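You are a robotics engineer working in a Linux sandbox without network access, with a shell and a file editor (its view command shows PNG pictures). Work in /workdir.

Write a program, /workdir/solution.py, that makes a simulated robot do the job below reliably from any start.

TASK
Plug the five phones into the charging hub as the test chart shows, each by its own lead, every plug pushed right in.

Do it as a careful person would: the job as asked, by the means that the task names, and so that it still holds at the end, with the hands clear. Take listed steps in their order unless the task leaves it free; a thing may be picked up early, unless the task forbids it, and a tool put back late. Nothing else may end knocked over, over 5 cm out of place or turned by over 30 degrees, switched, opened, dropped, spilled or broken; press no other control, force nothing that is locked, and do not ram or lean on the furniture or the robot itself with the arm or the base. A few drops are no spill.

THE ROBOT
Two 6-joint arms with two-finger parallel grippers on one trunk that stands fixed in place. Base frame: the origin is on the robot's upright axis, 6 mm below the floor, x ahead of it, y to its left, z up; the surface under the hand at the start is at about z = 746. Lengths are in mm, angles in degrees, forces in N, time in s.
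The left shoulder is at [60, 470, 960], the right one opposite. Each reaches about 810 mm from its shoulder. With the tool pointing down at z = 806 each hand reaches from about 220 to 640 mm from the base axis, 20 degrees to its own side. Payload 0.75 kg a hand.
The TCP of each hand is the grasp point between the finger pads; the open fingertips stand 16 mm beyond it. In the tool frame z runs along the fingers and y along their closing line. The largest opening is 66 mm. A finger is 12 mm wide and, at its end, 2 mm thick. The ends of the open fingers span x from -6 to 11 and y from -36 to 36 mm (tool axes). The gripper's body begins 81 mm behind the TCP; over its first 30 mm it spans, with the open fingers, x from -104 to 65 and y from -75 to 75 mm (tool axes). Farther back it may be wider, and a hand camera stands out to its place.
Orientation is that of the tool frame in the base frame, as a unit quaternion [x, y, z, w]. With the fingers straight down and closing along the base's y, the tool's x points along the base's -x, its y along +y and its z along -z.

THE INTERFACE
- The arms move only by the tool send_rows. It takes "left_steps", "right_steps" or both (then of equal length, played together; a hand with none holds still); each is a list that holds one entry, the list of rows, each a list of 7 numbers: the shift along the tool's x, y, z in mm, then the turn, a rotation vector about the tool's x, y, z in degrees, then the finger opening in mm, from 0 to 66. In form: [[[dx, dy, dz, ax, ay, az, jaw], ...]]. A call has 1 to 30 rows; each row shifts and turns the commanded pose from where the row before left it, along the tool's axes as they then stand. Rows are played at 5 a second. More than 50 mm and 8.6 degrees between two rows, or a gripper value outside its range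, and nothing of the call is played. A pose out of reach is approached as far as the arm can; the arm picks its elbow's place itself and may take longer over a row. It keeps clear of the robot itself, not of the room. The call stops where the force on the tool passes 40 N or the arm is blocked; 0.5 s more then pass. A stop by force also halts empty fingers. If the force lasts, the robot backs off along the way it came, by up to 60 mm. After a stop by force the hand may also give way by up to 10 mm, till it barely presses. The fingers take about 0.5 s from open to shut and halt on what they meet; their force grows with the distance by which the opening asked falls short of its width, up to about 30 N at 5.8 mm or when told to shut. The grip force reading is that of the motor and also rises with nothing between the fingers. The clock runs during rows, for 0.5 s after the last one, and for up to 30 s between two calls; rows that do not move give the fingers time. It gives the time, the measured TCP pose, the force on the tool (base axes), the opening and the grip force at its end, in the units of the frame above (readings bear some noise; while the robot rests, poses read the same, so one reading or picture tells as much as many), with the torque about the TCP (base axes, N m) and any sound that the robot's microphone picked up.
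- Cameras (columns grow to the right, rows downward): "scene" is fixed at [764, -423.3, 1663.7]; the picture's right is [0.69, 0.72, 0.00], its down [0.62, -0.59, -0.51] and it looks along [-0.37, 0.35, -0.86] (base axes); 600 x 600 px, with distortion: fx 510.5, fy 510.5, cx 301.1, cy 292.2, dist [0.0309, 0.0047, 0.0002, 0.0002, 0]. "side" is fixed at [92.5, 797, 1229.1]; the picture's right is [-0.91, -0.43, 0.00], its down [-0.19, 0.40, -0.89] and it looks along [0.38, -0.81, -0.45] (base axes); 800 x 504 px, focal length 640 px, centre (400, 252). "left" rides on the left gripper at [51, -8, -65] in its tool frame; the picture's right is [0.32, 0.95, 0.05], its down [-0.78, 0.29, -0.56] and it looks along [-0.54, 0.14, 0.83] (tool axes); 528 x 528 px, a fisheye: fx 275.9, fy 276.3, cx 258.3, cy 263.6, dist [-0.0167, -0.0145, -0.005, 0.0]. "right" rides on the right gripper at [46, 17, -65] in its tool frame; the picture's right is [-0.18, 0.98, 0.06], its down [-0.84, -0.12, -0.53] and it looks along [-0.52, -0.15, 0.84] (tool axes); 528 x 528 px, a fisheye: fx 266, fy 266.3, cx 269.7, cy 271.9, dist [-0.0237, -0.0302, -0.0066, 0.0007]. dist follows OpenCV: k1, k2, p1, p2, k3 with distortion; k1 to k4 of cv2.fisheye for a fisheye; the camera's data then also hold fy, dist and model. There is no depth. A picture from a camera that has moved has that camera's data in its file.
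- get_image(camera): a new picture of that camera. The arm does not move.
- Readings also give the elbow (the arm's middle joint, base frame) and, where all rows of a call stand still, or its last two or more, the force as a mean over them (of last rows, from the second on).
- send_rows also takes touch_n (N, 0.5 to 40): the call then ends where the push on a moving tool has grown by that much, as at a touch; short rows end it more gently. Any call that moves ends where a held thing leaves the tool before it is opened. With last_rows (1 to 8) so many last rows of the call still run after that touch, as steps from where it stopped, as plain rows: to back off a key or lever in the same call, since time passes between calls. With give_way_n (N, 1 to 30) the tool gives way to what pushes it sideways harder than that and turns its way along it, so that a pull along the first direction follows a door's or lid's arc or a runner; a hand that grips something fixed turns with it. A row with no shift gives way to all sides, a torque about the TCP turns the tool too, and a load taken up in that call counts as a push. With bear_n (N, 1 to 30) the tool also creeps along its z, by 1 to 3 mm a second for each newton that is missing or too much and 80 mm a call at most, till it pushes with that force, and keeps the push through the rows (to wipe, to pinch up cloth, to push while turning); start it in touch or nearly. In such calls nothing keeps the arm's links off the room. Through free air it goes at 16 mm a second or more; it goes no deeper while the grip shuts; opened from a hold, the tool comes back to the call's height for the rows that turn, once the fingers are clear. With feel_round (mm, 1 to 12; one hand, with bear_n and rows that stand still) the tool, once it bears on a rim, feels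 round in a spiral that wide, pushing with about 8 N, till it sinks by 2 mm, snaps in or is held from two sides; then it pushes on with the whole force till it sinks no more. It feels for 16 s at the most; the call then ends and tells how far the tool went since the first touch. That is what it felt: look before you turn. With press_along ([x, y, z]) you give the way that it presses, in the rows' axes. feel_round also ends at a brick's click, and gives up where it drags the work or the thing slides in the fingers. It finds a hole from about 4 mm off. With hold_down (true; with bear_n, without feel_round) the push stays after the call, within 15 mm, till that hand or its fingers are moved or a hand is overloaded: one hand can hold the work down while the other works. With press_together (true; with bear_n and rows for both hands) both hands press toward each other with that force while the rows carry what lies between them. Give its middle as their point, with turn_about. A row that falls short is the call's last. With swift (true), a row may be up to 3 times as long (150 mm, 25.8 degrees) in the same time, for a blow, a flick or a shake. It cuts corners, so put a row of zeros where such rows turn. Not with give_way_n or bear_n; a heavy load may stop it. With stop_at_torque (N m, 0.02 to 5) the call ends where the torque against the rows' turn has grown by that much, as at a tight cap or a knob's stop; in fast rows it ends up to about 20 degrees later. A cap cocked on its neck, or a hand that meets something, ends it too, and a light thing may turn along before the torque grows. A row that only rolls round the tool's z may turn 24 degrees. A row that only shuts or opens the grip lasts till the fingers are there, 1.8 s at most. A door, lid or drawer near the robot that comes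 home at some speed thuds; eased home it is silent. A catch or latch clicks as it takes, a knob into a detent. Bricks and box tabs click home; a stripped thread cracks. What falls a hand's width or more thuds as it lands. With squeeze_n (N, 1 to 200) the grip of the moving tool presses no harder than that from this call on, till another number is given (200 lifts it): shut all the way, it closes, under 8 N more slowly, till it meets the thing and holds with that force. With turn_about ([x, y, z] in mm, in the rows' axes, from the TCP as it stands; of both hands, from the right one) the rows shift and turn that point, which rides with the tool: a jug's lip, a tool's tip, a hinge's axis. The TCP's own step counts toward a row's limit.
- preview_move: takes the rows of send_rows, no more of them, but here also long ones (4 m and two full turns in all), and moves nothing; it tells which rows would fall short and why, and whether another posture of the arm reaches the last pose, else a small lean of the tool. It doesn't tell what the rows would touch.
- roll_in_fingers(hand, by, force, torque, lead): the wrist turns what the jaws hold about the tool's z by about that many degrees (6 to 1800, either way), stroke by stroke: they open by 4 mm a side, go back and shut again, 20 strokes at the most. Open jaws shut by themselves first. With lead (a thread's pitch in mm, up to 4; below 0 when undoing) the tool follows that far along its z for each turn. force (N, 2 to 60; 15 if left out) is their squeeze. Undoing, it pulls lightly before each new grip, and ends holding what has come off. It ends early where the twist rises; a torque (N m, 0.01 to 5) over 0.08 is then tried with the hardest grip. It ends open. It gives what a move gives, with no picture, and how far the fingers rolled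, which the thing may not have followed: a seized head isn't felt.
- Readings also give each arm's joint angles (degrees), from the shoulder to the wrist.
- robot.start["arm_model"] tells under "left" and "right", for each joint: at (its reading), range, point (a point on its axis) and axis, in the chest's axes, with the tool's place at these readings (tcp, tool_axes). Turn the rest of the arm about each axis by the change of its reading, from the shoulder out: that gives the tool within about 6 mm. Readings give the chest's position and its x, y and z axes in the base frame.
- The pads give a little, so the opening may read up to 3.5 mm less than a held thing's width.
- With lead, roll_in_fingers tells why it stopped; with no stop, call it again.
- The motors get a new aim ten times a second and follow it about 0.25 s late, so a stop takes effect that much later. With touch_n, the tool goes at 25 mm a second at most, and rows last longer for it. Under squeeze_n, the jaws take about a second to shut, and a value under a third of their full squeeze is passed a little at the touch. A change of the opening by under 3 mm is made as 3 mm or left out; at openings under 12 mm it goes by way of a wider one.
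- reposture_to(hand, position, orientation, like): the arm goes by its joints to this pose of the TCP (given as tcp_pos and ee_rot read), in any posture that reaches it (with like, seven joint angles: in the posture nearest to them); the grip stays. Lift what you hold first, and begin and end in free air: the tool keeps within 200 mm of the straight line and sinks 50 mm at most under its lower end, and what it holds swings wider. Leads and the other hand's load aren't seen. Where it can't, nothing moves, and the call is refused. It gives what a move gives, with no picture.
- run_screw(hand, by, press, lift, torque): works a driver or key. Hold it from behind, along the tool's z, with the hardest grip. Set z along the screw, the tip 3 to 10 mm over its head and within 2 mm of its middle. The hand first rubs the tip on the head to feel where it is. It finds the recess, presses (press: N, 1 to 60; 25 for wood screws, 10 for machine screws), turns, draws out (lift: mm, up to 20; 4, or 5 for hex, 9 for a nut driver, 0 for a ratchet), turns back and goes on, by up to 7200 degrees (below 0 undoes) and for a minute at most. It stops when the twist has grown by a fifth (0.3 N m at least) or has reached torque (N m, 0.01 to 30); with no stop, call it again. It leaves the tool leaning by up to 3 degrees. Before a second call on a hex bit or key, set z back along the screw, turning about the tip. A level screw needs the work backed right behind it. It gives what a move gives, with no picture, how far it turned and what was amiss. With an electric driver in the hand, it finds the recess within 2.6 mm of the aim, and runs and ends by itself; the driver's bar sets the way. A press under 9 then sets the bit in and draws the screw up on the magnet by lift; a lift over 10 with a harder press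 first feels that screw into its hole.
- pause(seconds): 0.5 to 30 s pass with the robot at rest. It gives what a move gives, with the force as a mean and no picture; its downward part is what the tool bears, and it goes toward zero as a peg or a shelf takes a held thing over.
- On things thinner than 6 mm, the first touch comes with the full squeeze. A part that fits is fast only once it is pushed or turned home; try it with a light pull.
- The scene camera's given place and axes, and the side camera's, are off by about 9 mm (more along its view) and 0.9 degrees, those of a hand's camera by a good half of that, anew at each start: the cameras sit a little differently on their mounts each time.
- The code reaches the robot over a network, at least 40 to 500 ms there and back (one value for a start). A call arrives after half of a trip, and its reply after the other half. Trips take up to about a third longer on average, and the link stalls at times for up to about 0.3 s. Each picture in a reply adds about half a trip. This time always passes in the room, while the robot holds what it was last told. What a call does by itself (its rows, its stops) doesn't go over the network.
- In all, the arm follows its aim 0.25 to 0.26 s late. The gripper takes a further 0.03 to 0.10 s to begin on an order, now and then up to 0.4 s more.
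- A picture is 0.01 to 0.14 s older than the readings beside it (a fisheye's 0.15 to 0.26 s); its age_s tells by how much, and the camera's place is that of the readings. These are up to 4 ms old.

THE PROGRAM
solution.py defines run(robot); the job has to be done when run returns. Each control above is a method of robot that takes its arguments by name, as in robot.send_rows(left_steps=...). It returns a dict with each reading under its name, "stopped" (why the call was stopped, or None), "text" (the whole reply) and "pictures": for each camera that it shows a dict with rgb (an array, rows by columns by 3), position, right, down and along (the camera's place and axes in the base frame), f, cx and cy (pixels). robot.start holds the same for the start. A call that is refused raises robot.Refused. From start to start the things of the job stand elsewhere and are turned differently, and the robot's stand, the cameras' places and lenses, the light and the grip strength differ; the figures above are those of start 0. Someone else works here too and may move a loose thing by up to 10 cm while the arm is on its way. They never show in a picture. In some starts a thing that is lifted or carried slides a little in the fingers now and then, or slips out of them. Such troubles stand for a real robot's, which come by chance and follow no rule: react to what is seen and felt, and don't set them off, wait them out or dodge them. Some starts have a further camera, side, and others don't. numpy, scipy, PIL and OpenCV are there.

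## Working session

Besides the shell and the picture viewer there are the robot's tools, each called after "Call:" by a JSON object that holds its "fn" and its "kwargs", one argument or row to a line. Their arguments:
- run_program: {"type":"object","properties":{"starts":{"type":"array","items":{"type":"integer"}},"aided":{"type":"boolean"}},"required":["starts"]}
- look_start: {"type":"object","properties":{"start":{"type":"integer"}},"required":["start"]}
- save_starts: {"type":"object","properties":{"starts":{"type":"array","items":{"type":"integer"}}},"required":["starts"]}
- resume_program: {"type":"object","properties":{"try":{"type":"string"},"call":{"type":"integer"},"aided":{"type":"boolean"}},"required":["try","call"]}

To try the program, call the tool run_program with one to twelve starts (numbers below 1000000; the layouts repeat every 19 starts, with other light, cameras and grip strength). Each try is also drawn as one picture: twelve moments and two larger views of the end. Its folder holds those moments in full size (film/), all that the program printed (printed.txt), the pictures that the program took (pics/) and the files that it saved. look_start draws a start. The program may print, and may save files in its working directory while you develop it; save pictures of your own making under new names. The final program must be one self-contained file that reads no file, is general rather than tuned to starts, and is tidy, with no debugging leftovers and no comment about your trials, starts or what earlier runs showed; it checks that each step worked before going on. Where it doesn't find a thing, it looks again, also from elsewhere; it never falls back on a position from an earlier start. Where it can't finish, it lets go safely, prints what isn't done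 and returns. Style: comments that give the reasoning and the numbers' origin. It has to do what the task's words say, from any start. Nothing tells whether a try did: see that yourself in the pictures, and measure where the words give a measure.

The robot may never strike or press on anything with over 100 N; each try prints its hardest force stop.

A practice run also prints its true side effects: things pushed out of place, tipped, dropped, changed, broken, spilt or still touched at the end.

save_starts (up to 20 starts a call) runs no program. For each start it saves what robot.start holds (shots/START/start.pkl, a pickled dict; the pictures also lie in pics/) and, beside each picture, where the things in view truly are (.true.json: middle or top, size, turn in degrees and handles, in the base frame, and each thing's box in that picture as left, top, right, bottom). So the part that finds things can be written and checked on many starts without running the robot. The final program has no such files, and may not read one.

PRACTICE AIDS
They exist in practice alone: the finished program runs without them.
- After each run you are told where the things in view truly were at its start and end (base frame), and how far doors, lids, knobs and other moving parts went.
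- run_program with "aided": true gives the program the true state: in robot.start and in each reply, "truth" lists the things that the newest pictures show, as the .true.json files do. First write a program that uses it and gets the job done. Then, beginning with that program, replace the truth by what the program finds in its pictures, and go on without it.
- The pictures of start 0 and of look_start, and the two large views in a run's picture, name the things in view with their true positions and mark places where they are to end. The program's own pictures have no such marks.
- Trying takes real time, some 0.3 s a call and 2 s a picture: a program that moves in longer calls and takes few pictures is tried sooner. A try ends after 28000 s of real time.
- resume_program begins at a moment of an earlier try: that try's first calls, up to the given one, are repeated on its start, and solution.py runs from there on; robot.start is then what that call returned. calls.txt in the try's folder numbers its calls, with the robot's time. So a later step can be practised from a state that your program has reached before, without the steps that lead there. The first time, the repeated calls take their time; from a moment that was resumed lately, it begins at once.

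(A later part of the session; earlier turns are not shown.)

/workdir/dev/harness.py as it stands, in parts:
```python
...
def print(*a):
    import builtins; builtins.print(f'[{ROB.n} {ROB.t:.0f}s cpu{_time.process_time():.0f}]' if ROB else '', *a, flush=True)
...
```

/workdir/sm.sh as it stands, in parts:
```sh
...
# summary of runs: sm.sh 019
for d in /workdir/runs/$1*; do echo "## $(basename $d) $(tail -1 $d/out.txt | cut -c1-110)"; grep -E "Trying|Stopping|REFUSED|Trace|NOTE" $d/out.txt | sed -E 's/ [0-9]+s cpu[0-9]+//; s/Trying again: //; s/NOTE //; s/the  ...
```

```bash
cd /workdir && cat src/50_plugs.py
```

```text
# ---------------------------------------------------------------- plugs

# Length, width, height and edge radius of a plug's body, metal nose and strain relief, measured in pictures.
PLUG_PARTS = {"wide": np.array([[26.7, 16.35, 8.6, 1.1], [9.2, 12.4, 4.5, 0.3], [8.2, 5.7, 5.7, 2.85]]),
              "slim": np.array([[23.9, 12.3, 6.7, 1.1], [6.8, 8.6, 2.6, 0.5], [8.2, 5.7, 5.7, 2.85]])}
CABLE = 3.5         # its thickness
LYING = 4.0         # height of a lying plug's middle
SURE = 0.7          # a plug's outline fits a plug by about 0.8, and other things by 0.6 at the most
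CLEAR = 2.3         # a plug in plain view has a clarity of 2.7 to 5, one behind a cable about 2 or less
# White and grey differ only in brightness, so pictures are first sorted by hue alone.
HUES = {"red": "red", "blue": "blue", "yellow": "yellow", "white": "white", "grey": "white"}


class Shape:
    """A kind of plug. Its frame lies in the middle of the body, x toward the nose."""

    def __init__(self, port):
        self.kind = port.kind
        body, nose, relief = PLUG_PARTS[self.kind] * port.scale
        self.length, self.width, self.height = body[:3]
        self.nose = nose[0]
        self.tip = np.array([body[0] / 2 + nose[0], 0, 0])
        self.parts = [(np.array([x, 0, 0]), part[:3], part[3]) for x, part in
                      ((0, body), ((body[0] + nose[0]) / 2, nose), (-(body[0] + relief[0]) / 2, relief))]

    def square_in(self, arm):
        """Whether the fingers' opening is that of a grip on the two narrow sides. The pads give 1 mm."""
        return abs(arm.width + 1 - self.width) < 0.5

    def corners(self):
        """Of body, relief, the first 14 mm of cable (too stiff to bend much), nose, and as much room ahead of it."""
        body, nose, relief = (middle + CORNERS * (size - 0.4 * radius * np.array([0, 1, 1]))
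                              for middle, size, radius in self.parts)
        cable = [relief[:, 0].min() - 7, 0, 0] + CORNERS * [14, CABLE, CABLE]
        return np.array([body, relief, cable, nose, self.tip + [5, 0, 0] + CORNERS * [10, CABLE, CABLE]])

    def top(self):
        """Points on the body's upper face, clear of its edges."""
        return plane_grid(UP * self.height / 2, *np.eye(3)[:2], self.length / 2 - 4, self.width / 2 - 3, 1.5).reshape(-1, 3)

    def edges(self, eye):
        """Runs of three points, about 4 mm long, on the edges that face the eye; and the part each is on."""
        runs, owners = [], []
        for part, (middle, size, radius) in enumerate(self.parts):
            half = size / 2 - radius
            for k, *signs in itertools.product(range(3), (-1, 1), (-1, 1)):
                others = [axis for axis in range(3) if axis != k]
                facing = (eye - middle)[others] * signs - half[others]
                if facing.max() > 0 and half[k] > 1:
                    count = max(1, round(half[k] / 2))
                    # A rounded edge shows as a line along its middle, or where the sight line grazes it.
                    outward = unit(np.ones(2) if facing.min() > 0 else np.abs(facing[::-1]))
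                    points = np.empty((3 * count, 3))
                    points[:, k] = np.linspace(-half[k], half[k], 3 * count + 2)[1:-1]
                    points[:, others] = (half[others] + radius * outward) * signs
                    runs.extend((points + middle).reshape(-1, 3, 3))
                    owners += [part] * count
        return np.array(runs), np.array(owners)


def tint(rgb):
    return ((rgb + 3) / (rgb.sum(-1, keepdims=True) + 9)).astype(np.float32)


def hue_maps(rgb, lens, **nearby):
    """For wood and each hue of lead, how surely each pixel has it; `nearby` gives colours seen on the spot."""
    usual = {hue: lens.white * LEAD_COLOURS[hue] for hue in HUES.values()} | {"wood": lens.wood}
    seen = tint(rgb)
    off = {hue: np.linalg.norm(seen - tint(colour), axis=-1) for hue, colour in (usual | nearby).items()}
    likeness = special.softmax(-np.array(list(off.values())) / 0.008, axis=0)
    maps = dict(zip(off, likeness * (rgb.max(-1) > 0.25 * lens.wood.max())))

    def excess(colour):
        brighter = np.log((colour.sum(-1) + 9) / (nearby["wood"].sum(-1) + 9))
        yellower = (tint(colour) - tint(nearby["wood"])) @ unit(tint(usual["yellow"]) - tint(lens.wood))
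        return (yellower + np.maximum(0.15 * brighter, 0.06 * brighter)).astype(np.float32)

    if "wood" in nearby:
        # The wood may have the very hue of the yellow lead. Then that is a fifth brighter than the wood beside it.
        limit = np.maximum(excess(nearby["yellow"]) / 2, 0.015) if "yellow" in nearby else 0.022
        either = maps["yellow"] + maps["wood"]
        maps["yellow"] = either * special.expit((excess(rgb) - limit) / 0.003)
        maps["wood"] = either - maps["yellow"]
    # Blurred together, blue and wood look white.
    halo = maps["white"] * cv2.dilate(maps["blue"], np.ones((5, 5))) * cv2.dilate(maps["wood"], np.ones((5, 5)))
    maps["white"] -= halo
    bluish = off["blue"] < 1.5 * off["wood"]        # being darker, blue shows less in an even blend
    maps["blue"] += halo * bluish
    maps["wood"] += halo * ~bluish
    return maps


def local_wood(rgb, lens, free):
    """The wood's median colour round each pixel. Other things are chequered black and white, which cancels out."""
    maps = hue_maps(rgb, lens)
    wooden = (maps["wood"] + maps["yellow"]) * free > 0.5
    chequer = np.indices(wooden.shape).sum(0) % 2 * 255
    median = cv2.medianBlur(np.where(wooden[..., None], rgb.round(), chequer[..., None]).astype(np.uint8), 71)
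    return np.where(cv2.blur(wooden.astype(np.float32), (71, 71))[..., None] > 0.1, median, lens.wood).astype(np.float32)


# How well a plug's outline fits a picture (shared over joint area), and how the plug lies then.
Fit = collections.namedtuple("Fit", "overlap centre yaw")


class Sighting:
    """Something plug-like on the bench, as one picture shows it, with the best fit of each kind of plug."""

    def __init__(self, fits, shade):
        self.fits, self.shade = fits, shade
        self.overlap, self.centre = max(fits.values(), key=lambda fit: fit.overlap)[:2]


class Plan:
    """One picture laid out on the bench at a millimetre a cell, sorted by hue."""

    HALF, SLIDE = 42, 8     # half the side of a plug's stencil, and how far it is slid about
    EDGE = HALF + SLIDE

    def __init__(self, view, centre, reach, solids):
        self.view = view
        reach += self.EDGE
        self.points = plane_grid(centre, -np.eye(3)[1], np.eye(3)[0], reach, reach, 1.0)
        pixels = view.project(self.points).astype(np.float32)
        self.rgb = cv2.remap(blur(view.rgb.astype(np.float32), 0.7), pixels, None, cv2.INTER_LINEAR)
        line = view.eye - self.points
        steep = np.linalg.norm(line, axis=-1) < 2.6 * line[..., 2]
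        self.free = cv2.remap(view.unblocked(1), pixels, None, cv2.INTER_NEAREST) * steep
        for corners in solids:
            cv2.fillConvexPoly(self.free, cv2.convexHull(self.cells(corners).astype(np.int32)), 0)
        self.wood = local_wood(self.rgb, view.lens, self.free)
        self.maps = {hue: share * self.free for hue, share in hue_maps(self.rgb, view.lens, wood=self.wood).items()}
        self.known = sum(self.maps.values())
        # Between two plugs that touch, their rounded edges leave a dark line.
        light = self.rgb.sum(-1)
        self.seams = light < 0.86 * cv2.morphologyEx(light, cv2.MORPH_CLOSE, disc(3))

    def cells(self, points):
        """(column, row) at which points appear."""
        eye, first = self.view.eye, self.points[0, 0]
        spots = eye + (points - eye) * (eye[2] - first[2]) / np.maximum(eye[2] - points[..., 2:], 2.0)
        return (first - spots)[..., 1::-1]

    def stencils(self, shape, spot, yaw, on_side):
        """Where a plug lying there shows its colour, where its nose, and the fringe round it."""
        middle = spot + UP * ((shape.width if on_side else shape.height) / 2 - LYING)
        corners = middle + shape.corners @ (heading(yaw) @ turn([on_side * np.pi / 2, 0, 0])).T
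        canvas, layers = np.zeros((4 * (2 * self.HALF + 1),) * 2, np.uint8), []
        for outline in 4 * (self.cells(corners) - self.cells(spot) + self.HALF) + 2:
            cv2.fillConvexPoly(canvas, cv2.convexHull(outline.astype(np.int32)), 255)
            layers.append(canvas.copy())
        colour, whole, ahead = (cv2.resize(layer, None, fx=0.25, fy=0.25, interpolation=cv2.INTER_AREA) / np.float32(255)
                                for layer in layers[2:])
        return colour, whole - colour, cv2.dilate(ahead, disc(5)) - whole

    def sighting(self, shapes, hue, core, neighbours):
        """Fit each kind of plug, flat and on its narrow side, to the blob with this core."""
        row, column = np.argwhere(core).mean(0).round().astype(int)
        near = np.s_[row - self.EDGE:row + self.EDGE + 1, column - self.EDGE:column + self.EDGE + 1]
        # Sheen and shadow shift the colours, so the blob is cut out again by its own.
        colour, spot, free = np.median(self.rgb[core], 0), self.points[row, column], self.free[near]
        maps = hue_maps(self.rgb[near], self.view.lens, wood=self.wood[near], **{hue: colour})
        own, metal = maps[hue] * free * (1 - 0.7 * neighbours[near].astype(np.float32)), maps["white"] * free
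        # Another cable may lie over the plug, and what is hidden may be more of the same thing: both count half.
        within = own + cv2.morphologyEx(sum(maps.values()) - maps["wood"] - maps[hue], cv2.MORPH_TOPHAT, disc(4)) * free / 2
        beyond = own + (1 - self.known[near]) / 2
        telling = 0.5 if hue == "white" else 1.0        # a white cable that runs on looks like a nose, too

        def fit(shape, yaw, on_side):
            body, nose, fringe = self.stencils(shape, spot, yaw, on_side)
            hit, tipped, spilt = (cv2.matchTemplate(image, stencil, cv2.TM_CCORR) for image, stencil in (
                (within, body), (metal, nose), (beyond, fringe if hue == "white" else fringe + nose)))
            shared = hit + telling * np.minimum(2 * telling * tipped, nose.sum())
            place, overlap, _ = peak(shared / (body.sum() + telling * nose.sum() + spilt)) or (np.zeros(2), 0.0, 0.0)
            return Fit(overlap - 0.03 * on_side, spot - np.r_[place - self.SLIDE, 0], wrap(yaw))       # flat is likelier

        def best(fits):
            return max(fits, key=lambda one: one.overlap)

        rough = best(fit(shapes[1], yaw, False) for yaw in np.radians(range(0, 360, 15))).yaw
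        fits = {}
        for shape in shapes:
            tried = []
            for on_side in (False, True):
                found = best(fit(shape, rough + way + step, on_side) for way in (0, np.pi) for step in np.radians([-9, 0, 9]))
                for step in np.radians([4, 2, 1]):
                    found = best([found, fit(shape, found.yaw - step, on_side), fit(shape, found.yaw + step, on_side)])
                tried.append(found)
            fits[shape] = best(tried)
        # The wood lies in the same light as the plug, so this ratio tells white from grey.
        return Sighting(fits, (colour[1] + 1) / self.wood[row, column, 1])

    def sightings(self, shapes, hue):
        """Plugs in this picture: spots of a lead's hue, thicker than its cable, that a plug's outline fits."""
        blobs = ((blur(self.maps[hue], 1.0) > 0.5) & ~self.seams).astype(np.uint8)
        thick = cv2.erode(blobs, disc(4))
        # A slim plug on its side is not quite twice as wide as its cable.
        thick |= cv2.erode(blobs, disc(2)) & (blur(self.maps[hue], 3.5) > 0.58) & ~cv2.dilate(thick, disc(14))
        _, cores, sizes, middles = cv2.connectedComponentsWithStats(thick)
        on_wood = np.pad(cv2.blur(self.maps["wood"], (51, 51))[self.EDGE:-self.EDGE, self.EDGE:-self.EDGE], self.EDGE)
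        likely = [k for k, (column, row) in enumerate(middles[1:].round().astype(int), 1)
                  if 8 < sizes[k, cv2.CC_STAT_AREA] < 800 and on_wood[row, column] > 0.25]
        found = [self.sighting(shapes, hue, cores == k, cv2.dilate(thick * np.isin(cores, likely) * (cores != k), disc(4)))
                 for k in likely]
        return [one for one in found if one.overlap > 0.5 and not any(
            other.overlap > one.overlap and np.linalg.norm(other.centre - one.centre) < 9 for other in found)]

    def strands(self, hue, shade):
        """(place, yaw) wherever such a cable runs with room for a fingertip on both sides."""
        yaws, scores = np.radians(range(-90, 90, 15)), []
        for yaw in yaws:
            along, across = np.abs(np.tensordot(heading(-yaw)[:2, :2], np.indices((31, 31)) - 15, 1))
            line, sides = (cv2.filter2D(self.maps[name], -1, band * (along < 10) / (band * (along < 10)).sum())
                           for name, band in ((hue, across < 3), ("wood", np.abs(across - 8.5) < 3.5)))
            scores.append(line - 5 * (1 - sides))
        best, shades = np.max(scores, 0), (self.rgb[..., 1] + 1) / (self.wood[..., 1] + 1) / shade
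        # Being round, a cable looks a little darker than its plug.
        found = (best == cv2.dilate(best, disc(8))) & (best > 0.4) & (0.68 < shades) & (shades < 1.2)
        return list(zip(self.points[found], yaws[np.argmax(scores, 0)[found]]))


def crossings(views, centre, solids):
    """(upper hue, lower hue, place) wherever one hand's pictures show a cable cut in two by another."""
    lens, points = views[0].lens, plane_grid(centre, -np.eye(3)[1], np.eye(3)[0], 330, 280, 1.0)
    rgb, weight = mosaic(views, points, solids)
    maps = hue_maps(rgb, lens, wood=local_wood(rgb, lens, weight > 0))
    on_wood, pieces = cv2.blur(maps["wood"] * (weight > 0.05), (41, 41)) > 0.55, {}
    for hue in HUES.values():
        _, labels, boxes, _ = cv2.connectedComponentsWithStats(np.uint8(blur(maps[hue], 1.0) * on_wood > 0.6))
        long = (np.hypot(boxes[:, 2], boxes[:, 3]) > 25) & (boxes[:, cv2.CC_STAT_AREA] > 20 * CABLE)
        pieces[hue] = [np.uint8(labels == k) for k in np.flatnonzero(long)[1:]]
    for upper, lower in itertools.permutations(pieces, 2):
        between = sum(cv2.dilate(piece, disc(11)) for piece in pieces[lower]) > 1
        for piece in pieces[upper]:
            for column, row in cv2.connectedComponentsWithStats(piece * between)[3][1:].astype(int):
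                yield upper, lower, points[row, column]


class Hold:
    """A plug between an arm's fingers: its middle and axes in the tool frame."""

    # How far it may sit from where it was meant to: along, across, up (mm); roll, pitch, yaw. The pads fix
    # three of these; in their own plane it can slide and pivot.
    PLAY = np.r_[1.5, 0.5, 0.8, np.radians([2.0, 2.5, 1.5])]
    NOISE = np.array([0, 0.7, 0.35, 0.7, 0.35, 0.7])        # within that play, the share of a finding that is noise

    def __init__(self, arm, shape, centre, axes):
        self.arm, self.shape, self.centre, self.axes = arm, shape, centre, axes

    @property
    def tip(self):
        return self.centre + self.axes @ self.shape.tip

    def tool_pose(self, centre, axes):
        """Where the tool has to be for the plug to have this pose."""
        R = axes @ self.axes.T
        return centre - R @ self.centre, R

    def at_port(self, port, tip):
        """The tool's pose with the plug in line with a port and its tip at this place of the port's frame."""
        return self.tool_pose(port.centre + port.axes @ (tip - self.shape.tip), port.axes)

    def changed(self, change):
        return Hold(self.arm, self.shape, self.centre + self.axes @ change[:3], self.axes @ turn(change[3:]))

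    def pixels(self, view, points, changes):
        """Where points of the plug appear, for each of these small changes of its pose."""
        eye, eye_axes = view.chain.mount()
        points = changes[:, None, :3] + points @ Rotation.from_rotvec(-changes[:, 3:]).as_matrix()
        return view.lens.project((points - (eye - self.centre) @ self.axes) @ (self.axes.T @ eye_axes)).astype(np.float32)

    def strangeness(self, view, hue):
        """How unlike the plug each pixel is, from 0 to 1. Its colour is taken from where it is meant to be."""
        rgb = blur(view.rgb.astype(np.float32), 1.0)
        top = self.pixels(view, self.shape.top, np.zeros((1, 6)))
        colours = cv2.remap(rgb, top, None, cv2.INTER_LINEAR)[0]
        fitting = cv2.remap(hue_maps(rgb, view.lens)[hue], top, None, cv2.INTER_LINEAR)[0]
        colour = np.median(colours[fitting >= np.median(fitting)], axis=0)
        brighter = np.log((rgb.sum(-1) + 9) / (colour.sum() + 9))
        # Within the hand's shadow the plug is about half as bright as outside it.
        off = ((chroma(rgb) - chroma(colour)) ** 2).sum(-1) / (0.12 + 0.25 * np.linalg.norm(chroma(colour) - chroma(view.lens.white))) ** 2
        return 1 - np.exp(-off - (brighter / np.where(brighter > 0, 1.0, 0.55)) ** 4).astype(np.float32)

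    def agreement(self, view, strange, sigma):
        """Rates small changes of this pose: contrast across the edges, an even top, and something else ahead."""
        eye = view.chain.mount()[0]
        shape, own_eye = self.shape, (eye - self.centre) @ self.axes

        def behind_fingers(points):
            return np.any([hidden(self.centre + points @ self.axes.T, eye, (FINGER + [0, view.width / 2, 0]) * [1, sense, 1])
                           for sense in (1, -1)], 0)

        runs, owners = shape.edges(own_eye)
        covered = behind_fingers(runs)
        for part, corners in zip((0, 2, -1), shape.corners):
            covered |= hidden(runs, own_eye, corners) & (owners != part)[:, None]
        runs = runs[covered.sum(1) < 2].reshape(-1, 3)
        top = shape.top[~behind_fingers(shape.top)]
        if len(runs) < 18 or len(top) < 10:
            return lambda changes: np.full(len(changes), -10.0)
        rgb = 100 * np.log(blur(view.rgb.astype(np.float32), sigma) + 40)
        slopes = [cv2.Scharr(rgb, -1, *axis, scale=1 / 32) for axis in ((1, 0), (0, 1))]
        strange = blur(strange, sigma)
        flaws = 0.5 * np.sqrt(np.linalg.norm(slopes, axis=(0, 3))) + 3 * strange
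        ahead = plane_grid(shape.tip + [1, 0, shape.height / 2], *np.eye(3)[:2], 2, 2, 2.0).reshape(-1, 3)

        def rate(changes):
            on_edges = self.pixels(view, runs, changes)
            gx, gy = (cv2.remap(slope, on_edges, None, cv2.INTER_CUBIC).reshape(len(changes), -1, 3, 3).mean(2) for slope in slopes)
            along = on_edges[:, 2::3] - on_edges[:, ::3]
            length = np.linalg.norm(along, axis=-1) + 1e-6
            contrast = np.linalg.norm(gx * along[..., 1:] - gy * along[..., :1], axis=-1) / length
            # The square root lets faint edges count beside strong ones.
            return (np.average(np.sqrt(contrast), axis=1, weights=length)
                    + 0.7 * cv2.remap(strange, self.pixels(view, ahead, changes), None, cv2.INTER_LINEAR).mean(1)
                    - cv2.remap(flaws, self.pixels(view, top, changes), None, cv2.INTER_LINEAR, borderValue=5).mean(1))

        return rate

    def measured(self, view, hue, in_port=False):
        """The hold that the picture shows, and how clear its edges are.

        Random poses are tried and drawn in round the best of them (the cross-entropy method), first on a blurred
        picture. They start from several pitches in case the plug has pivoted; in a port, from several depths.
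        """
        chance, results, strange = np.random.default_rng(0), [], self.strangeness(view, hue)
        free = np.array([1, 0, 0, 0, 0, 0] if in_port else [1, 0, 1, 0, 1, 0], bool)
        for way, width in ((0, 0.7), (0, 2.0), (-1, 2.0), (1, 2.0)):
            total = np.array([-4.5 * abs(way) + 1.5 * way, 0, 0, 0, 0, 0] if in_port else [0, 0, 0, 0, way / 4, 0])
            for sigma, spread in ((1.2 * width, np.where(free, width, 0.7)), (0.7, 0.5)):
                rate = self.changed(total).agreement(view, strange, sigma)
                mean, covariance = np.zeros(6), np.diag((self.PLAY * spread) ** 2)
                for _ in range(10):
                    changes = chance.multivariate_normal(mean, covariance, 300)
                    off = ((total + changes) / self.PLAY) ** 2
                    score = rate(changes) - np.where(free, 0.03 * np.log1p(off), 0.015 * off).sum(1)
                    best = changes[np.argsort(-score)[:40]]
                    mean, covariance = best.mean(0), 0.75 * np.cov(best.T) + 0.25 * covariance
                total = total + mean
            results.append((score.max(), total))
        clarity, total = max(results, key=lambda result: result[0])
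        print('fit', [round(float(r[0]), 2) for r in results], total[:3], np.degrees(total[3:]))  #DBG
        return self.changed(total - self.NOISE * np.clip(total, -self.PLAY, self.PLAY)), clarity
```

```bash
cd /workdir && grep -n -E "=====" runs/040_start949441/out.txt | cut -c1-70; grep -A22 "===== the slim grey" runs/040_start949441/out.txt | cut -c1-150 | tail -5; grep -B1 "gap the slim grey" runs/040_start949441/out.txt | cut -c1-160; grep -B1 "gap the wide red" runs/040_start169195/out.txt | cut -c1-160; ls runs/040_start949441/film; ls runs/040_start949441/pics | tail -24
```

```text
14:[113 198s cpu36] ===== the slim white plug
31:[137 267s cpu38] ===== the wide white plug
55:[182 346s cpu41] ===== the slim red plug
83:[239 460s cpu47] ===== the wide red plug
105:[272 522s cpu49] ===== the wide grey plug
131:[317 607s cpu53] ===== the slim grey plug
148:[342 652s cpu55] ===== the slim blue plug
166:[368 700s cpu57] ===== the wide blue plug
183:[393 746s cpu59] ===== the slim yellow plug
205:[428 816s cpu60] ===== the wide yellow plug
224:[457 871s cpu62] ===== check
[345 657s cpu55] spot True [(0.85, 0.69, 1.03, 470.0, -172.0, -16), (0.58, 0.66, 1.0, 430.0, -173.0, 34)]
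[347 661s cpu55] pick right gaps 3.0 6.0 hue [0.93 1.  ] z [ 0.42  0.   -0.91] q [ 39.  27. 112.  -9.  17.  12.]
[349 664s cpu55]    above [-0.51 -0.16 10.81]
[351 668s cpu55]    shut [ 0.33 -0.58 -0.42] 11.5
[354 673s cpu56] fit [3.25, 3.23, 3.23, 3.23] [ 0.55  0.37 -0.03] [-0.29  0.75 -0.87]
[461 883s cpu63] fit [2.08, 2.21, 2.37, 2.19] [ 0.14  2.78 -0.9 ] [-1.06 -0.76 -3.23]
[461 883s cpu63] gap the slim grey plug [ 0.11 -2.5   0.  ]
[461 940s cpu75] fit [2.99, 2.95, 2.94, 2.84] [-1.03  1.27  0.84] [ 1.48  2.98 -5.52]
[461 940s cpu75] gap the wide red plug [ 0.81 -0.95  0.  ]
[463 943s cpu76] fit [3.45, 3.45, 3.45, 3.45] [0.23 1.44 0.02] [-2.23 -1.83 -2.78]
[463 943s cpu76] gap the wide red plug [-0.24 -1.08  0.  ]
00_0s.png
01_44s.png
02_69s.png
03_109s.png
04_141s.png
05_226s.png
06_281s.png
07_393s.png
08_494s.png
09_681s.png
10_796s.png
11_925s.png
484_left.json
484_left.png
492_left.json
492_left.png
512_right.json
512_right.png
514_right.json
514_right.png
516_right.json
516_right.png
518_right.json
518_right.png
522_left.json
522_left.png
524_left.json
524_left.png
526_left.json
526_left.png
528_left.json
528_left.png
530_left.json
530_left.png
532_left.json
532_left.png
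```

```bash
cd /workdir && sed -n 131,147p runs/040_start949441/out.txt | cut -c1-150; sed -n 224,240p runs/040_start949441/out.txt | cut -c1-150; cat dev/pics.py | head -30
```

```text
[317 607s cpu53] ===== the slim grey plug
[320 613s cpu53] spot True [(0.74, 0.87, 1.03, 559.0, -288.0, -25)]
[322 616s cpu54] spot True [(0.73, 0.88, 1.03, 559.0, -288.0, -26)]
[324 619s cpu54] pick right gaps 6.0 6.0 hue [0.91 0.96] z [ 0.22  0.   -0.97] q [ 23.  42.  80. -12.  51.  56.]
[326 622s cpu54]    above [-0.56 -0.34 11.35]
[328 626s cpu54]    shut [ 0.48  0.72 -0.46] 11.5
[331 632s cpu54] fit [3.85, 3.85, 3.85, 3.85] [ 0.02  0.52 -0.06] [ 0.11 -1.05 -0.06]
[333 637s cpu54]    lined [-2.31 -0.03 -0.17]
[334 638s cpu54]    push 0 [ 0.75  0.35 -0.14] [-7.02 -3.15  1.1 ] 11.5
[335 639s cpu54]    push 3 [1.55 0.38 0.16] [-8.04 -3.61  0.  ] 11.5
[336 641s cpu54]    push 6 [2.69 0.66 0.2 ] [-7.61 -0.22 -0.1 ] 11.5
[337 643s cpu54]    push 9 [ 3.61  0.55 -0.08] [-12.33  -3.45   2.4 ] 11.5
[338 646s cpu54]    ROBOT: ['heard: snap']
[338 646s cpu54]    push 12 [7.4  0.11 0.12] [-12.54  -0.74  -0.7 ] 11.5
[339 647s cpu54]    push 15 [ 7.58  0.34 -0.11] [-19.84  -3.38   0.4 ] 11.5
[341 650s cpu54]    letgo [-0.18 -0.3  -0.01] [-0.18 -0.3  -0.01] [-1.2 -1.6  3.1] [-0.17 -0.3   0.06]
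[342 652s cpu55] snapshot 342
[457 871s cpu62] ===== check
[461 883s cpu63] fit [2.08, 2.21, 2.37, 2.19] [ 0.14  2.78 -0.9 ] [-1.06 -0.76 -3.23]
[461 883s cpu63] gap the slim grey plug [ 0.11 -2.5   0.  ]
[463 886s cpu64] fit [2.79, 2.79, 2.79, 2.79] [-0.07 -0.05  0.55] [-1.5   2.03  1.12]
[463 886s cpu64] gap the wide grey plug [-0.08  0.06  0.  ]
[465 889s cpu64] fit [3.63, 3.63, 3.69, 3.69] [-0.13  0.28  0.93] [-1.56  1.44 -1.  ]
[465 889s cpu64] gap the slim blue plug [-0.27  0.    0.  ]
[467 892s cpu65] fit [4.19, 4.19, 4.19, 4.19] [0.66 0.37 1.02] [-1.23  0.14 -1.11]
[467 892s cpu65] gap the wide yellow plug [-0.96 -0.02  0.  ]
[471 904s cpu66] fit [3.47, 3.47, 3.47, 3.47] [ 0.02 -0.31  0.01] [0.34 2.95 0.47]
[471 904s cpu66] gap the wide blue plug [-0.02  0.09  0.  ]
[473 908s cpu67] fit [5.02, 5.01, 5.02, 5.02] [-0.33  0.09  1.41] [ 0.01 -0.19 -0.45]
[473 908s cpu67] gap the slim yellow plug [-0.37 -0.06  0.  ]
[475 911s cpu68] fit [4.36, 4.36, 4.36, 4.36] [-0.44 -0.42  1.16] [ 2.84 -0.58  0.04]
[475 911s cpu68] gap the wide white plug [ 0.1 -0.   0. ]
[477 914s cpu68] fit [3.71, 3.72, 3.72, 3.72] [ 0.54 -0.47  0.88] [1.23 0.02 0.22]
[477 914s cpu68] gap the slim red plug [-0.78  0.06  0.  ]
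# usage: pics.py cols scale crop run n n n run n n ...
from replay import *
cols,sc,crop=int(sys.argv[1]),float(sys.argv[2]),int(sys.argv[3])
ims=[];lab=[]
for a in sys.argv[4:]:
    if 'start' in a:L=load_log(a);run=a;continue
    ns=[int(a)] if '-' not in a else [n for n in range(int(a.split('-')[0]),min(len(L),int(a.split('-')[1])+1)) if L[n][0]=='get_image']
    for n in ns:
        k,kw,o=L[n];p=unpack(o)['pictures'][kw['camera']];im=p['rgb'][:,:,::-1].copy()
        if kw['camera'] in('left','right'):
            im=cv2.rotate(im,cv2.ROTATE_180);im=im[264-crop:264+crop,264-crop:264+crop]
        ims.append(np.clip(255*(im/255.)**0.75,0,255).astype(np.uint8));lab.append(f'{run.replace("start","")}:{n}')
mont(ims,cols,'/workdir/v/a.png',sc,lab)
```

```bash
cd /workdir/dev && python3 pics.py 2 2.2 130 040_start949441 460 040_start169195 460 && echo ok
```

```text
Traceback (most recent call last):
  File "/workdir/dev/pics.py", line 9, in <module>
    k,kw,o=L[n];p=unpack(o)['pictures'][kw['camera']];im=p['rgb'][:,:,::-1].copy()
                                        ~~^^^^^^^^^^
KeyError: 'camera'
```

View /workdir/v/a.png

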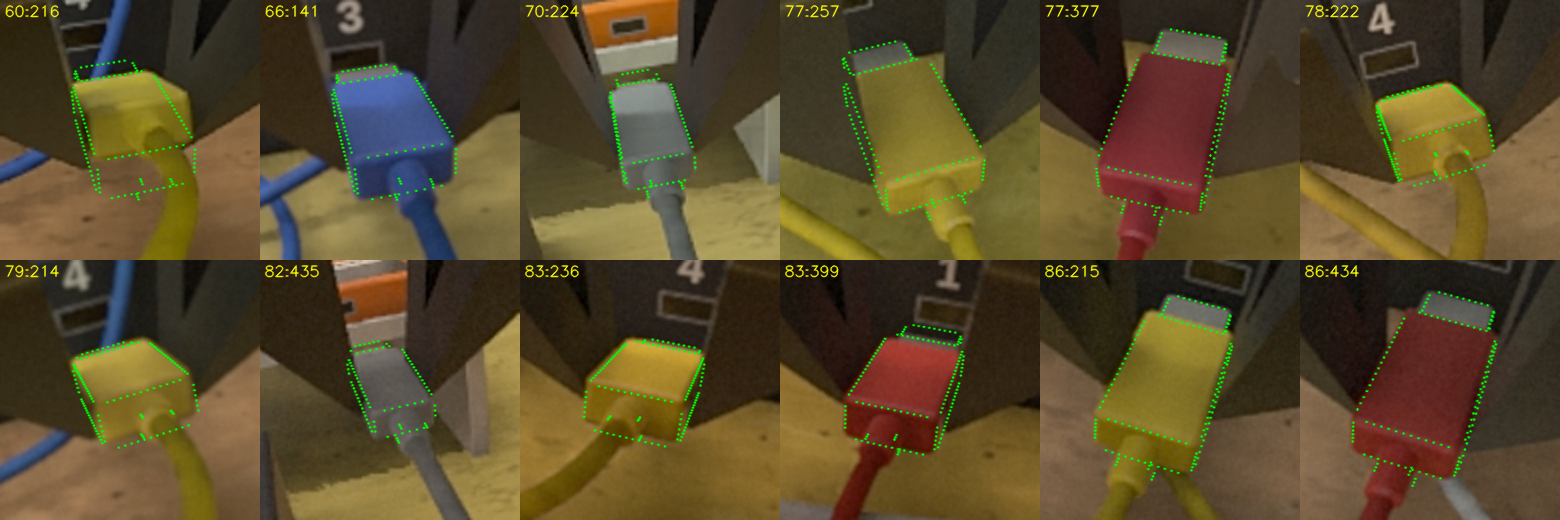

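```bash
cd /workdir/dev && python3 pics.py 3 2.0 120 040_start949441 458-463 040_start169195 458-461 && echo ok
```

```text
ok
```

View /workdir/v/a.png

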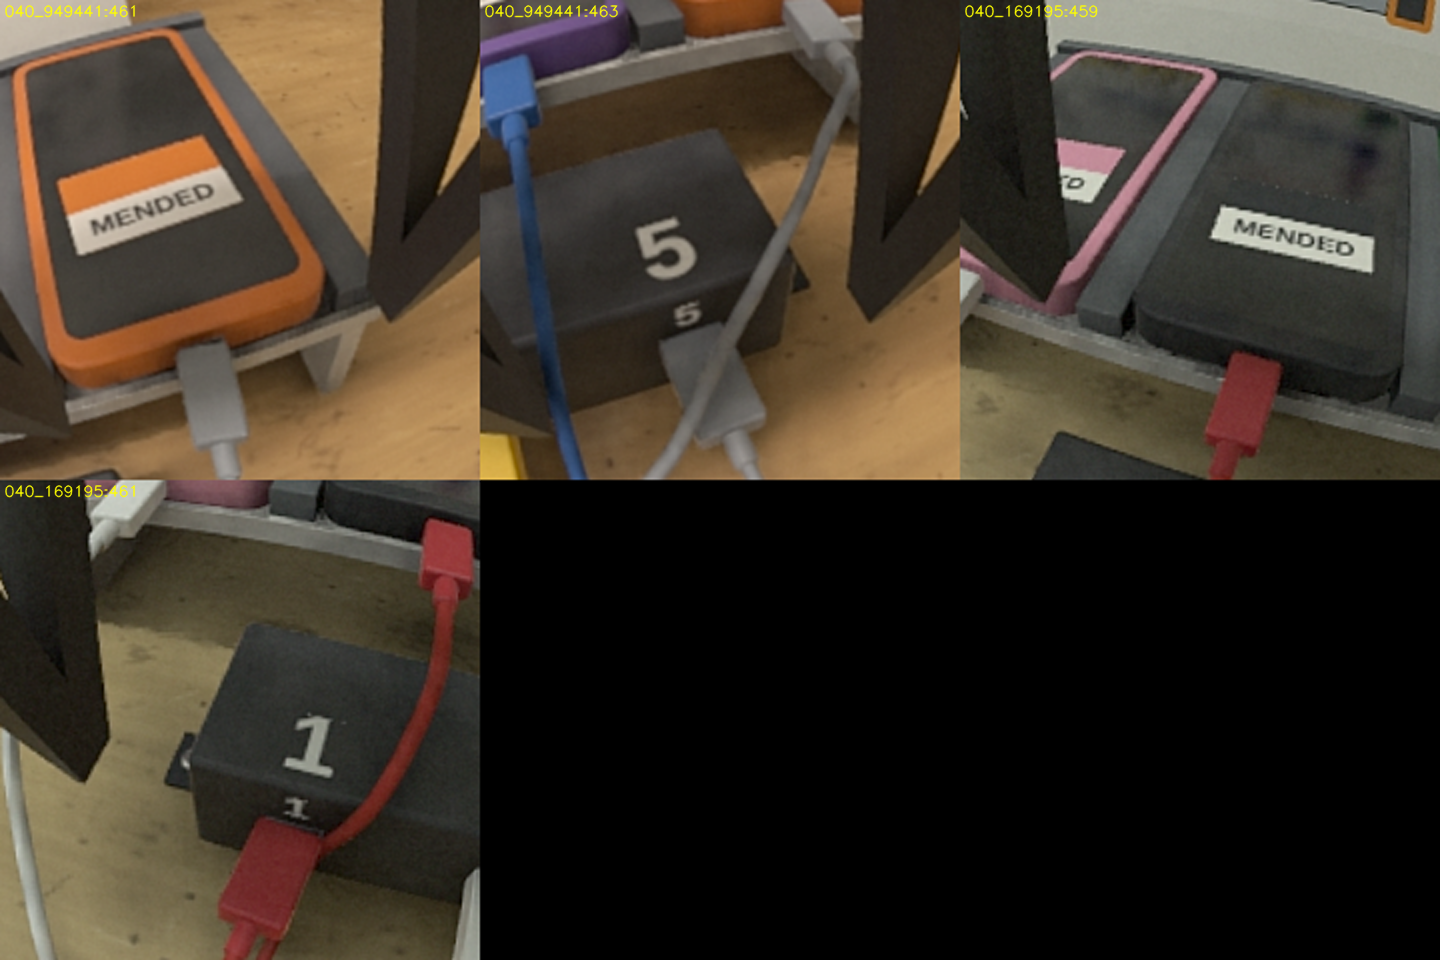

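```bash
cd /workdir && cat > dev/t80.py <<'E'
import re,glob,sys,numpy as np
A=[]
for f in sorted(sum((glob.glob(f'/workdir/runs/{a}*/out.txt') for a in sys.argv[1:]),[])):
    prev=''
    for l in open(f):
        m=re.search(r'\[(\d+) .*gap the (\w+) (\w+) plug \[([^\]]*)\]',l)
        if m:
            g=[float(x) for x in m.group(4).split()]
            ff=re.findall(r'\[([^\]]*)\]',prev)
            cl=max(float(x) for x in ff[1].split(',')); yaw=float(ff[3].split()[2])
            A.append((g[0],g[1],cl,yaw))
            if abs(g[1])>0.55: print(f.split('/')[3],m.group(1),m.group(2),m.group(3),g[:2],cl,yaw)
        prev=l
A=np.array(A);print(len(A),np.percentile(np.abs(A[:,1]),[50,80,90,95,98,99]))
E
python3 dev/t80.py 035 036 039 040
```

```text
035_start44 466 wide blue [-0.07, 0.86] 4.14 -4.01
035_start52 441 slim blue [1.26, -0.94] 3.63 -3.82
035_start52 443 slim blue [1.9, -1.36] 3.21 -1.99
035_start52 447 slim blue [1.17, -0.96] 3.96 -3.44
035_start52 451 slim yellow [-1.11, -0.68] 4.14 -0.28
035_start52 455 wide white [-0.4, -0.88] 5.18 -0.8
035_start52 512 slim yellow [-0.85, -0.56] 4.09 0.02
035_start52 516 wide white [-0.45, -0.81] 5.14 -1.05
035_start56 436 wide blue [-0.56, -1.02] 3.66 0.43
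035_start63 493 slim yellow [-0.36, -1.04] 4.0 -0.76
036_start64 450 wide blue [-0.32, -0.79] 2.48 -0.31
036_start66 452 wide blue [-0.06, -0.77] 0.9 -0.13
036_start67 477 slim yellow [1.14, 1.04] 4.91 0.22
036_start70 534 wide red [0.6, 1.04] 3.3 3.67
036_start72 428 wide blue [-0.81, -1.67] 2.1 -0.58
036_start72 438 slim red [0.0, -0.98] 3.73 -1.6
036_start73 459 wide red [0.04, -0.56] 3.33 -0.77
039_start79 472 wide red [0.27, -0.6] 3.55 -0.58
039_start80 477 wide blue [-0.49, 0.69] 3.61 -4.47
039_start81 472 slim yellow [-1.74, 0.92] 4.88 1.28
039_start81 503 slim blue [0.19, -0.66] 3.82 -0.24
039_start81 510 slim yellow [-0.89, 0.78] 4.82 0.62
039_start82 454 slim blue [-0.57, -0.7] 3.88 -1.48
039_start82 462 wide blue [-0.55, -2.11] 2.74 -1.55
039_start83 516 wide blue [-0.47, 0.65] 2.49 0.75
040_start169195 461 wide red [0.81, -0.95] 2.99 -5.52
040_start169195 463 wide red [-0.24, -1.08] 3.45 -2.78
040_start319511 445 wide blue [-0.14, 0.73] 3.11 1.09
040_start561595 463 wide blue [4.49, 0.78] 1.75 -3.35
040_start561595 475 slim red [0.02, -0.96] 4.24 -0.43
040_start618802 458 wide yellow [0.08, -0.62] 4.62 -1.08
040_start618802 472 slim white [0.25, -1.05] 4.32 -1.61
040_start710659 517 wide yellow [1.14, 0.63] 4.3 3.09
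040_start710659 519 wide yellow [0.52, 0.92] 4.86 3.07
040_start710659 521 wide yellow [1.48, 0.85] 5.09 3.24
040_start710659 607 slim yellow [-0.23, -0.56] 5.09 -1.42
040_start813252 418 slim grey [-0.79, -0.68] 3.52 -0.74
040_start949441 461 slim grey [0.11, -2.5] 2.37 -3.23
611 [0.1   0.25  0.41  0.655 0.958 1.04 ]
```

```bash
cd /workdir && grep -n -E "=====|NOTE|Trying|ROBOT" runs/040_start710659/out.txt | sed -E 's/ [0-9]+s cpu[0-9]+//' | cut -c1-150 | tail -42
```

```text
12:[107] NOTE crossing white over red [387.22 211.68 744.59]
14:[107] ===== the wide blue plug
29:[133]    ROBOT: ['heard: snap']
34:[137] ===== the slim blue plug
48:[162]    ROBOT: ['heard: snap']
53:[166] ===== the slim yellow plug
66:[188]    ROBOT: ['heard: snap']
71:[192] ===== the wide yellow plug
77:[206] NOTE put down the wide yellow plug [290.   -60.   744.58] -75 0 0.97
91:[234]    ROBOT: ['heard: snap']
96:[238] ===== the slim white plug
106:[259]    ROBOT: ['heard: snap']
111:[263] ===== the wide white plug
126:[289]    ROBOT: ['heard: snap']
131:[293] ===== the slim red plug
142:[313]    ROBOT: ['heard: snap']
147:[317] ===== the wide red plug
163:[346]    ROBOT: ['heard: snap']
169:[351] ===== the wide grey plug
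184:[378]    ROBOT: ['heard: snap']
189:[382] ===== the slim grey plug
201:[403]    ROBOT: ['heard: snap']
206:[407] ===== check
217:[418] NOTE check the wide grey plug False [np.float64(5.349921257834671), np.float64(5.002418220456002)]
235:[436] ===== the wide grey plug
241:[449] Trying again: the wide grey plug cannot be made out between the fingers.
242:[450]    ROBOT: ['heard: pop', 'stopped in row 18 (right hand): the arm was blocked; the commanded pose is now the measured one']
244:[454] Trying again: the right arm was stopped (stopped in row 18 (right hand): the arm was blocked; the commanded pose is now the measured one).
246:[454] ===== the wide grey plug
252:[466]    ROBOT: ['heard: pop']
253:[468] NOTE put down the wide grey plug [ 590.   -420.    744.58] -50 40 1.0
271:[502]    ROBOT: ['heard: snap']
276:[506] ===== check
291:[521] NOTE check the wide yellow plug False [np.float64(0.7163446439134598), np.float64(1.1428977216630967), np.float64(0.5160614756031097), np.fl
302:[535] NOTE check the slim yellow plug False []
312:[544] ===== the slim yellow plug
329:[575]    ROBOT: ['heard: snap']
334:[579] ===== the wide yellow plug
346:[594] ===== check
```

```bash
cd /workdir && grep -B7 -A5 "does not reach" runs/040_start319511/out.txt | sed -E 's/ [0-9]+s cpu[0-9]+//' | cut -c1-170; cat src/60_looking.py
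```

```text
[306]    push 21 [ 8.82 -0.3  -0.4 ] [-26.47   2.95   3.2 ] 15.3
[308]    letgo [-0.21  0.11  0.39] [-1.38  0.51 -0.48] [-2.9  2.   5.3] [-1.41  1.44  0.52]
[309] snapshot 309
[309] ===== the wide grey plug
[313] spot True [(0.89, 0.7, 0.98, 711.0, -286.0, -32), (0.66, 0.85, 1.04, 656.0, -339.0, -3)]
[315] pick right gaps 6.0 6.0 hue [1. 1.] z [ 0.59  0.1  -0.8 ] q [ 24.  66.  43. -36.  51.  66.]
[317]    above [ 0.28  0.43 12.35]
[317] Trying again: the right arm does not reach [ 705. -283.  750.].
[318] snapshot 318
[318] ===== the wide grey plug
[321] spot True [(0.89, 0.7, 0.98, 711.0, -286.0, -32), (0.67, 0.84, 1.04, 656.0, -338.0, -3)]
[323] pick right gaps 6.0 6.0 hue [1. 1.] z [ 0.59  0.1  -0.8 ] q [ 24.  66.  42. -36.  51.  66.]
[325]    above [-0.06  0.37 11.76]
[325] Trying again: the right arm does not reach [ 705. -283.  750.].
[326] snapshot 326
[326] ===== the slim grey plug
[329] spot True [(0.72, 0.86, 0.96, 656.0, -338.0, -3)]
[331] pick right gaps 6.0 6.0 hue [1. 1.] z [ 0.52  0.   -0.86] q [ 17.  48.  77. -23.  29.  39.]
[333]    above [ 0.11  0.03 11.31]
# ---------------------------------------------------------------- moving about and looking

def skin(corners, count):
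    """Points all over a convex solid: `count` of them on the line between each two of its corners."""
    return np.unique(np.concatenate([np.linspace(a, b, count) for a, b in itertools.combinations(corners, 2)]), axis=0)


FINGER_SKIN = skin(FINGER[:8], 12)
# The rest of the hand in the tool frame, from the task's figures: brackets, rails and camera.
HAND = skin(np.array([[x, sense * y, z] for sense in (1, -1) for x, y, z in
                      [(-104, 25, -81), (65, 35, -81), (30, 75, -81), (-30, 75, -81), (55, 25, -62)]], float), 5)

# Calibration postures of the left hand (x, y, height over the bench, yaw, lean, roll); the right one mirrors
# them. They turn every joint widely, yet stay high above the near half of the bench, where nothing tall stands.
SURVEY = [(340, 200, 240, 0, 0, 0), (360, 300, 230, 0, -10, 0), (380, 430, 210, -20, -10, -10),
          (480, 470, 190, -40, 0, 0), (520, 480, 180, -10, 12, 10), (500, 370, 170, 20, 15, 0),
          (470, 310, 170, 45, -5, -10), (420, 330, 150, 30, -20, 10), (400, 400, 120, 0, -25, -15),
          (370, 260, 130, -30, -10, 15), (360, 150, 150, -50, 0, 0), (370, 60, 170, -20, -10, 0),
          (380, 20, 200, 0, 10, 0), (440, 130, 200, 0, 10, 0)]


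class Workshop:
    """Both arms and what is known of the place. Only one hand is out at a time; the other waits aloft."""

    def __init__(self, robot):
        self.arms = [Arm(robot, "left"), Arm(robot, "right")]
        self.bench = Bench(self.arms)
        self.station = None

    def clearance(self, p, R, jaw):
        """Least distance of the fingers from the station, and of the rest of the hand from station and bench."""
        finger = FINGER_SKIN + [0, jaw / 2, 0]
        fingers, body = p + np.r_[finger, finger * [1, -1, 1]] @ R.T, p + HAND @ R.T
        return min(self.station.clearance(np.r_[fingers, body]), body[:, 2].min() - self.bench.z - 8)

    def park(self, arm):
        home = np.array([330, arm.sign * 430, self.bench.z + 290])
        if np.linalg.norm(arm.p - home) > 30:
            above = np.r_[arm.p[:2], max(arm.p[2], self.bench.z + 120)]
            arm.follow(arm.path([above, home - 10 * UP, home], tool_axes(0, 0), step=40))

    def travel(self, arm, p, R, height=0.0, by=(), step=30.0, jaw=None):
        """Rise, cross (by way of the points `by`) and descend, as low as keeps the hand clear of the station."""
        for other in self.arms:
            if other is not arm:
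                self.park(other)
        if jaw is not None:
            arm.jaw = float(jaw)
        jaw = arm.jaw or arm.width
        wanted = min(12.0, self.clearance(p, R, jaw) - 4, self.clearance(arm.p, arm.R, jaw) - 4)
        for lift in (0, 25, 50, 80, 120):
            top = max(arm.p[2], p[2], self.bench.z + height) + lift
            path = arm.path([np.r_[point[:2], top] for point in (arm.p, *by, p)] + [p], R, step)
            if all(self.clearance(*arm.chain.true_pose(q), jaw) > wanted for q in path):
                return arm.follow(path)
        raise Trouble(f"the {arm.side} hand has no clear way to {np.round(p)}")

    def look_at(self, target, distance, slant, yaws, leans, arms=None):
        """Picture of a point from the first pose within reach; None if there is none.

        The point is to lie `distance` from the camera and `slant` degrees ahead of the fingers' direction:
        at 30 it shows between the fingertips, below that in the free half of the picture.
        """
        nearest = sorted(arms or self.arms, key=lambda arm: np.linalg.norm(arm.chain.points[1] - target))
        for lean, yaw, arm in itertools.product(leans, yaws, nearest):
            eye, R = arm.chain.mount()[0], tool_axes(yaw, np.radians(lean))
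            ray = unit(np.array([-np.sin(np.radians(slant)), -eye[1] / 130, np.cos(np.radians(slant))]))
            p = target - R @ (eye + distance * ray)
            if arm.chain.room(p, R) > 3 and self.clearance(p, R, JAW_OPEN) > 10 and p[2] > self.bench.z + 40:
                self.travel(arm, p, R, height=100)
                if arm.jaw < JAW_OPEN:
                    arm.grip(JAW_OPEN)
                return arm.look()
        return None

    def calibrate(self):
        for arm in self.arms:
            arm.regain()
            self.park(arm)
        for arm in self.arms:
            views = []
            for x, y, height, yaw, lean, roll in SURVEY:
                arm.move([x, arm.sign * y, self.bench.z + height],
                         tool_axes(*np.radians([arm.sign * yaw, lean, arm.sign * roll])))
                views.append(arm.look())
            self.park(arm)
            self.bench.learn_wood(views)
            self.bench.learn_white(views)
            for view in views:
                self.bench.add(view)
        if not any(self.bench.calibrate() < 0.3 for _ in range(3)):
            raise Trouble("the hand cameras could not be calibrated on the bench")

    def find_station(self):
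        """From the calibration views; failing that, from a further row of views along the bench."""
        views = list(self.bench.views)
        for y in (60, 180, 300, None):
            try:
                self.station = Station(views, self.bench.z)
                return
            except Trouble:
                if y is None:
                    raise
            for arm in self.arms:
                arm.move([430, arm.sign * y, self.bench.z + 240], tool_axes(0, 0))
                views.append(arm.look())
                self.park(arm)

    def add_views(self, views):
        """Tie further views into the calibration, which also gives each its own exact pose."""
        views = [view for view in views if view]
        for view in views:
            self.bench.add(view)
        self.bench.link(views, 4)
        self.bench.adjust([2, 0.6, 0.3])
        return views

    def view_port(self, port, swing, distance=140, arms=None):
        yaws = port.yaw + np.radians(swing + np.array([0, 10, -10]))
        return self.look_at(port.centre, distance, 33, yaws, (15, 22, 30), arms)

    def map_ports(self):
        """Each hand looks at the three phones and three hub ports on its side; then at any still unsure."""
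        station, views = self.station, []
        for arm, order in zip(self.arms, (1, -1)):
            for k, port in enumerate(station.phones[::order][:3] + station.hub[::order][2::-1]):
                views.append(self.view_port(port, -arm.sign * (20 if k % 2 == 0 else 0), arms=[arm]))
        views = self.add_views(views)
        for reach in ([12, 8], [12, 8], [4, 3]):
            for port in station.hub + station.phones:
                port.triangulate(views, reach)
            station.settle()
        for port in station.hub + station.phones:
            if len(port.sightings) < 3:
                self.remap_port(port, views)
        for arm in self.arms:
            self.bench.learn_white([view for view in self.bench.views if view.side == arm.side])

    def remap_port(self, port, views):
        for swing, distance in ((18, 140), (-18, 140), (0, 130), (30, 160), (-30, 160)):
            views += self.add_views([self.view_port(port, swing, distance)])
            if port.triangulate(views, [12, 8]):
                self.station.settle()
                if port.triangulate(views, [4, 3]):
                    return
        raise Trouble(f"{port.name} was not found")

    def read_wiring(self):
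        """(lead colour, hub port, phone port) for each line of the chart, once two pictures of it agree."""
        station, readings = self.station, {}
        phones = read_phone_colours(station)
        if phones is None:
            raise Trouble("the phones' colours could not be told apart")
        for swing, y in itertools.product((0, 12, -12, 24, -24), (0, -75, 60, -35, -125, 110, -175, 160)):
            view = self.look_at(station.at(290, y, 170), 380, 55, [station.yaw + np.radians(swing)], (25, 30))
            reading = view and read_chart(view, station.chart)
            if reading:
                readings[view], icon = reading
                for earlier, lines in readings.items():
                    if lines == readings[view] and np.linalg.norm(earlier.eye - view.eye) > 40:
                        station.chart = locate_chart(earlier, view, icon, station.chart)
                        print('chart', station.local(station.chart.icon), np.degrees([station.chart.yaw, station.yaw]), station.origin)  #DBG
                        return [(lead, port, station.phones[phones.index(phone)])
                                for (lead, phone), port in zip(lines, station.hub)]
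        raise Trouble("the chart could not be read")
```

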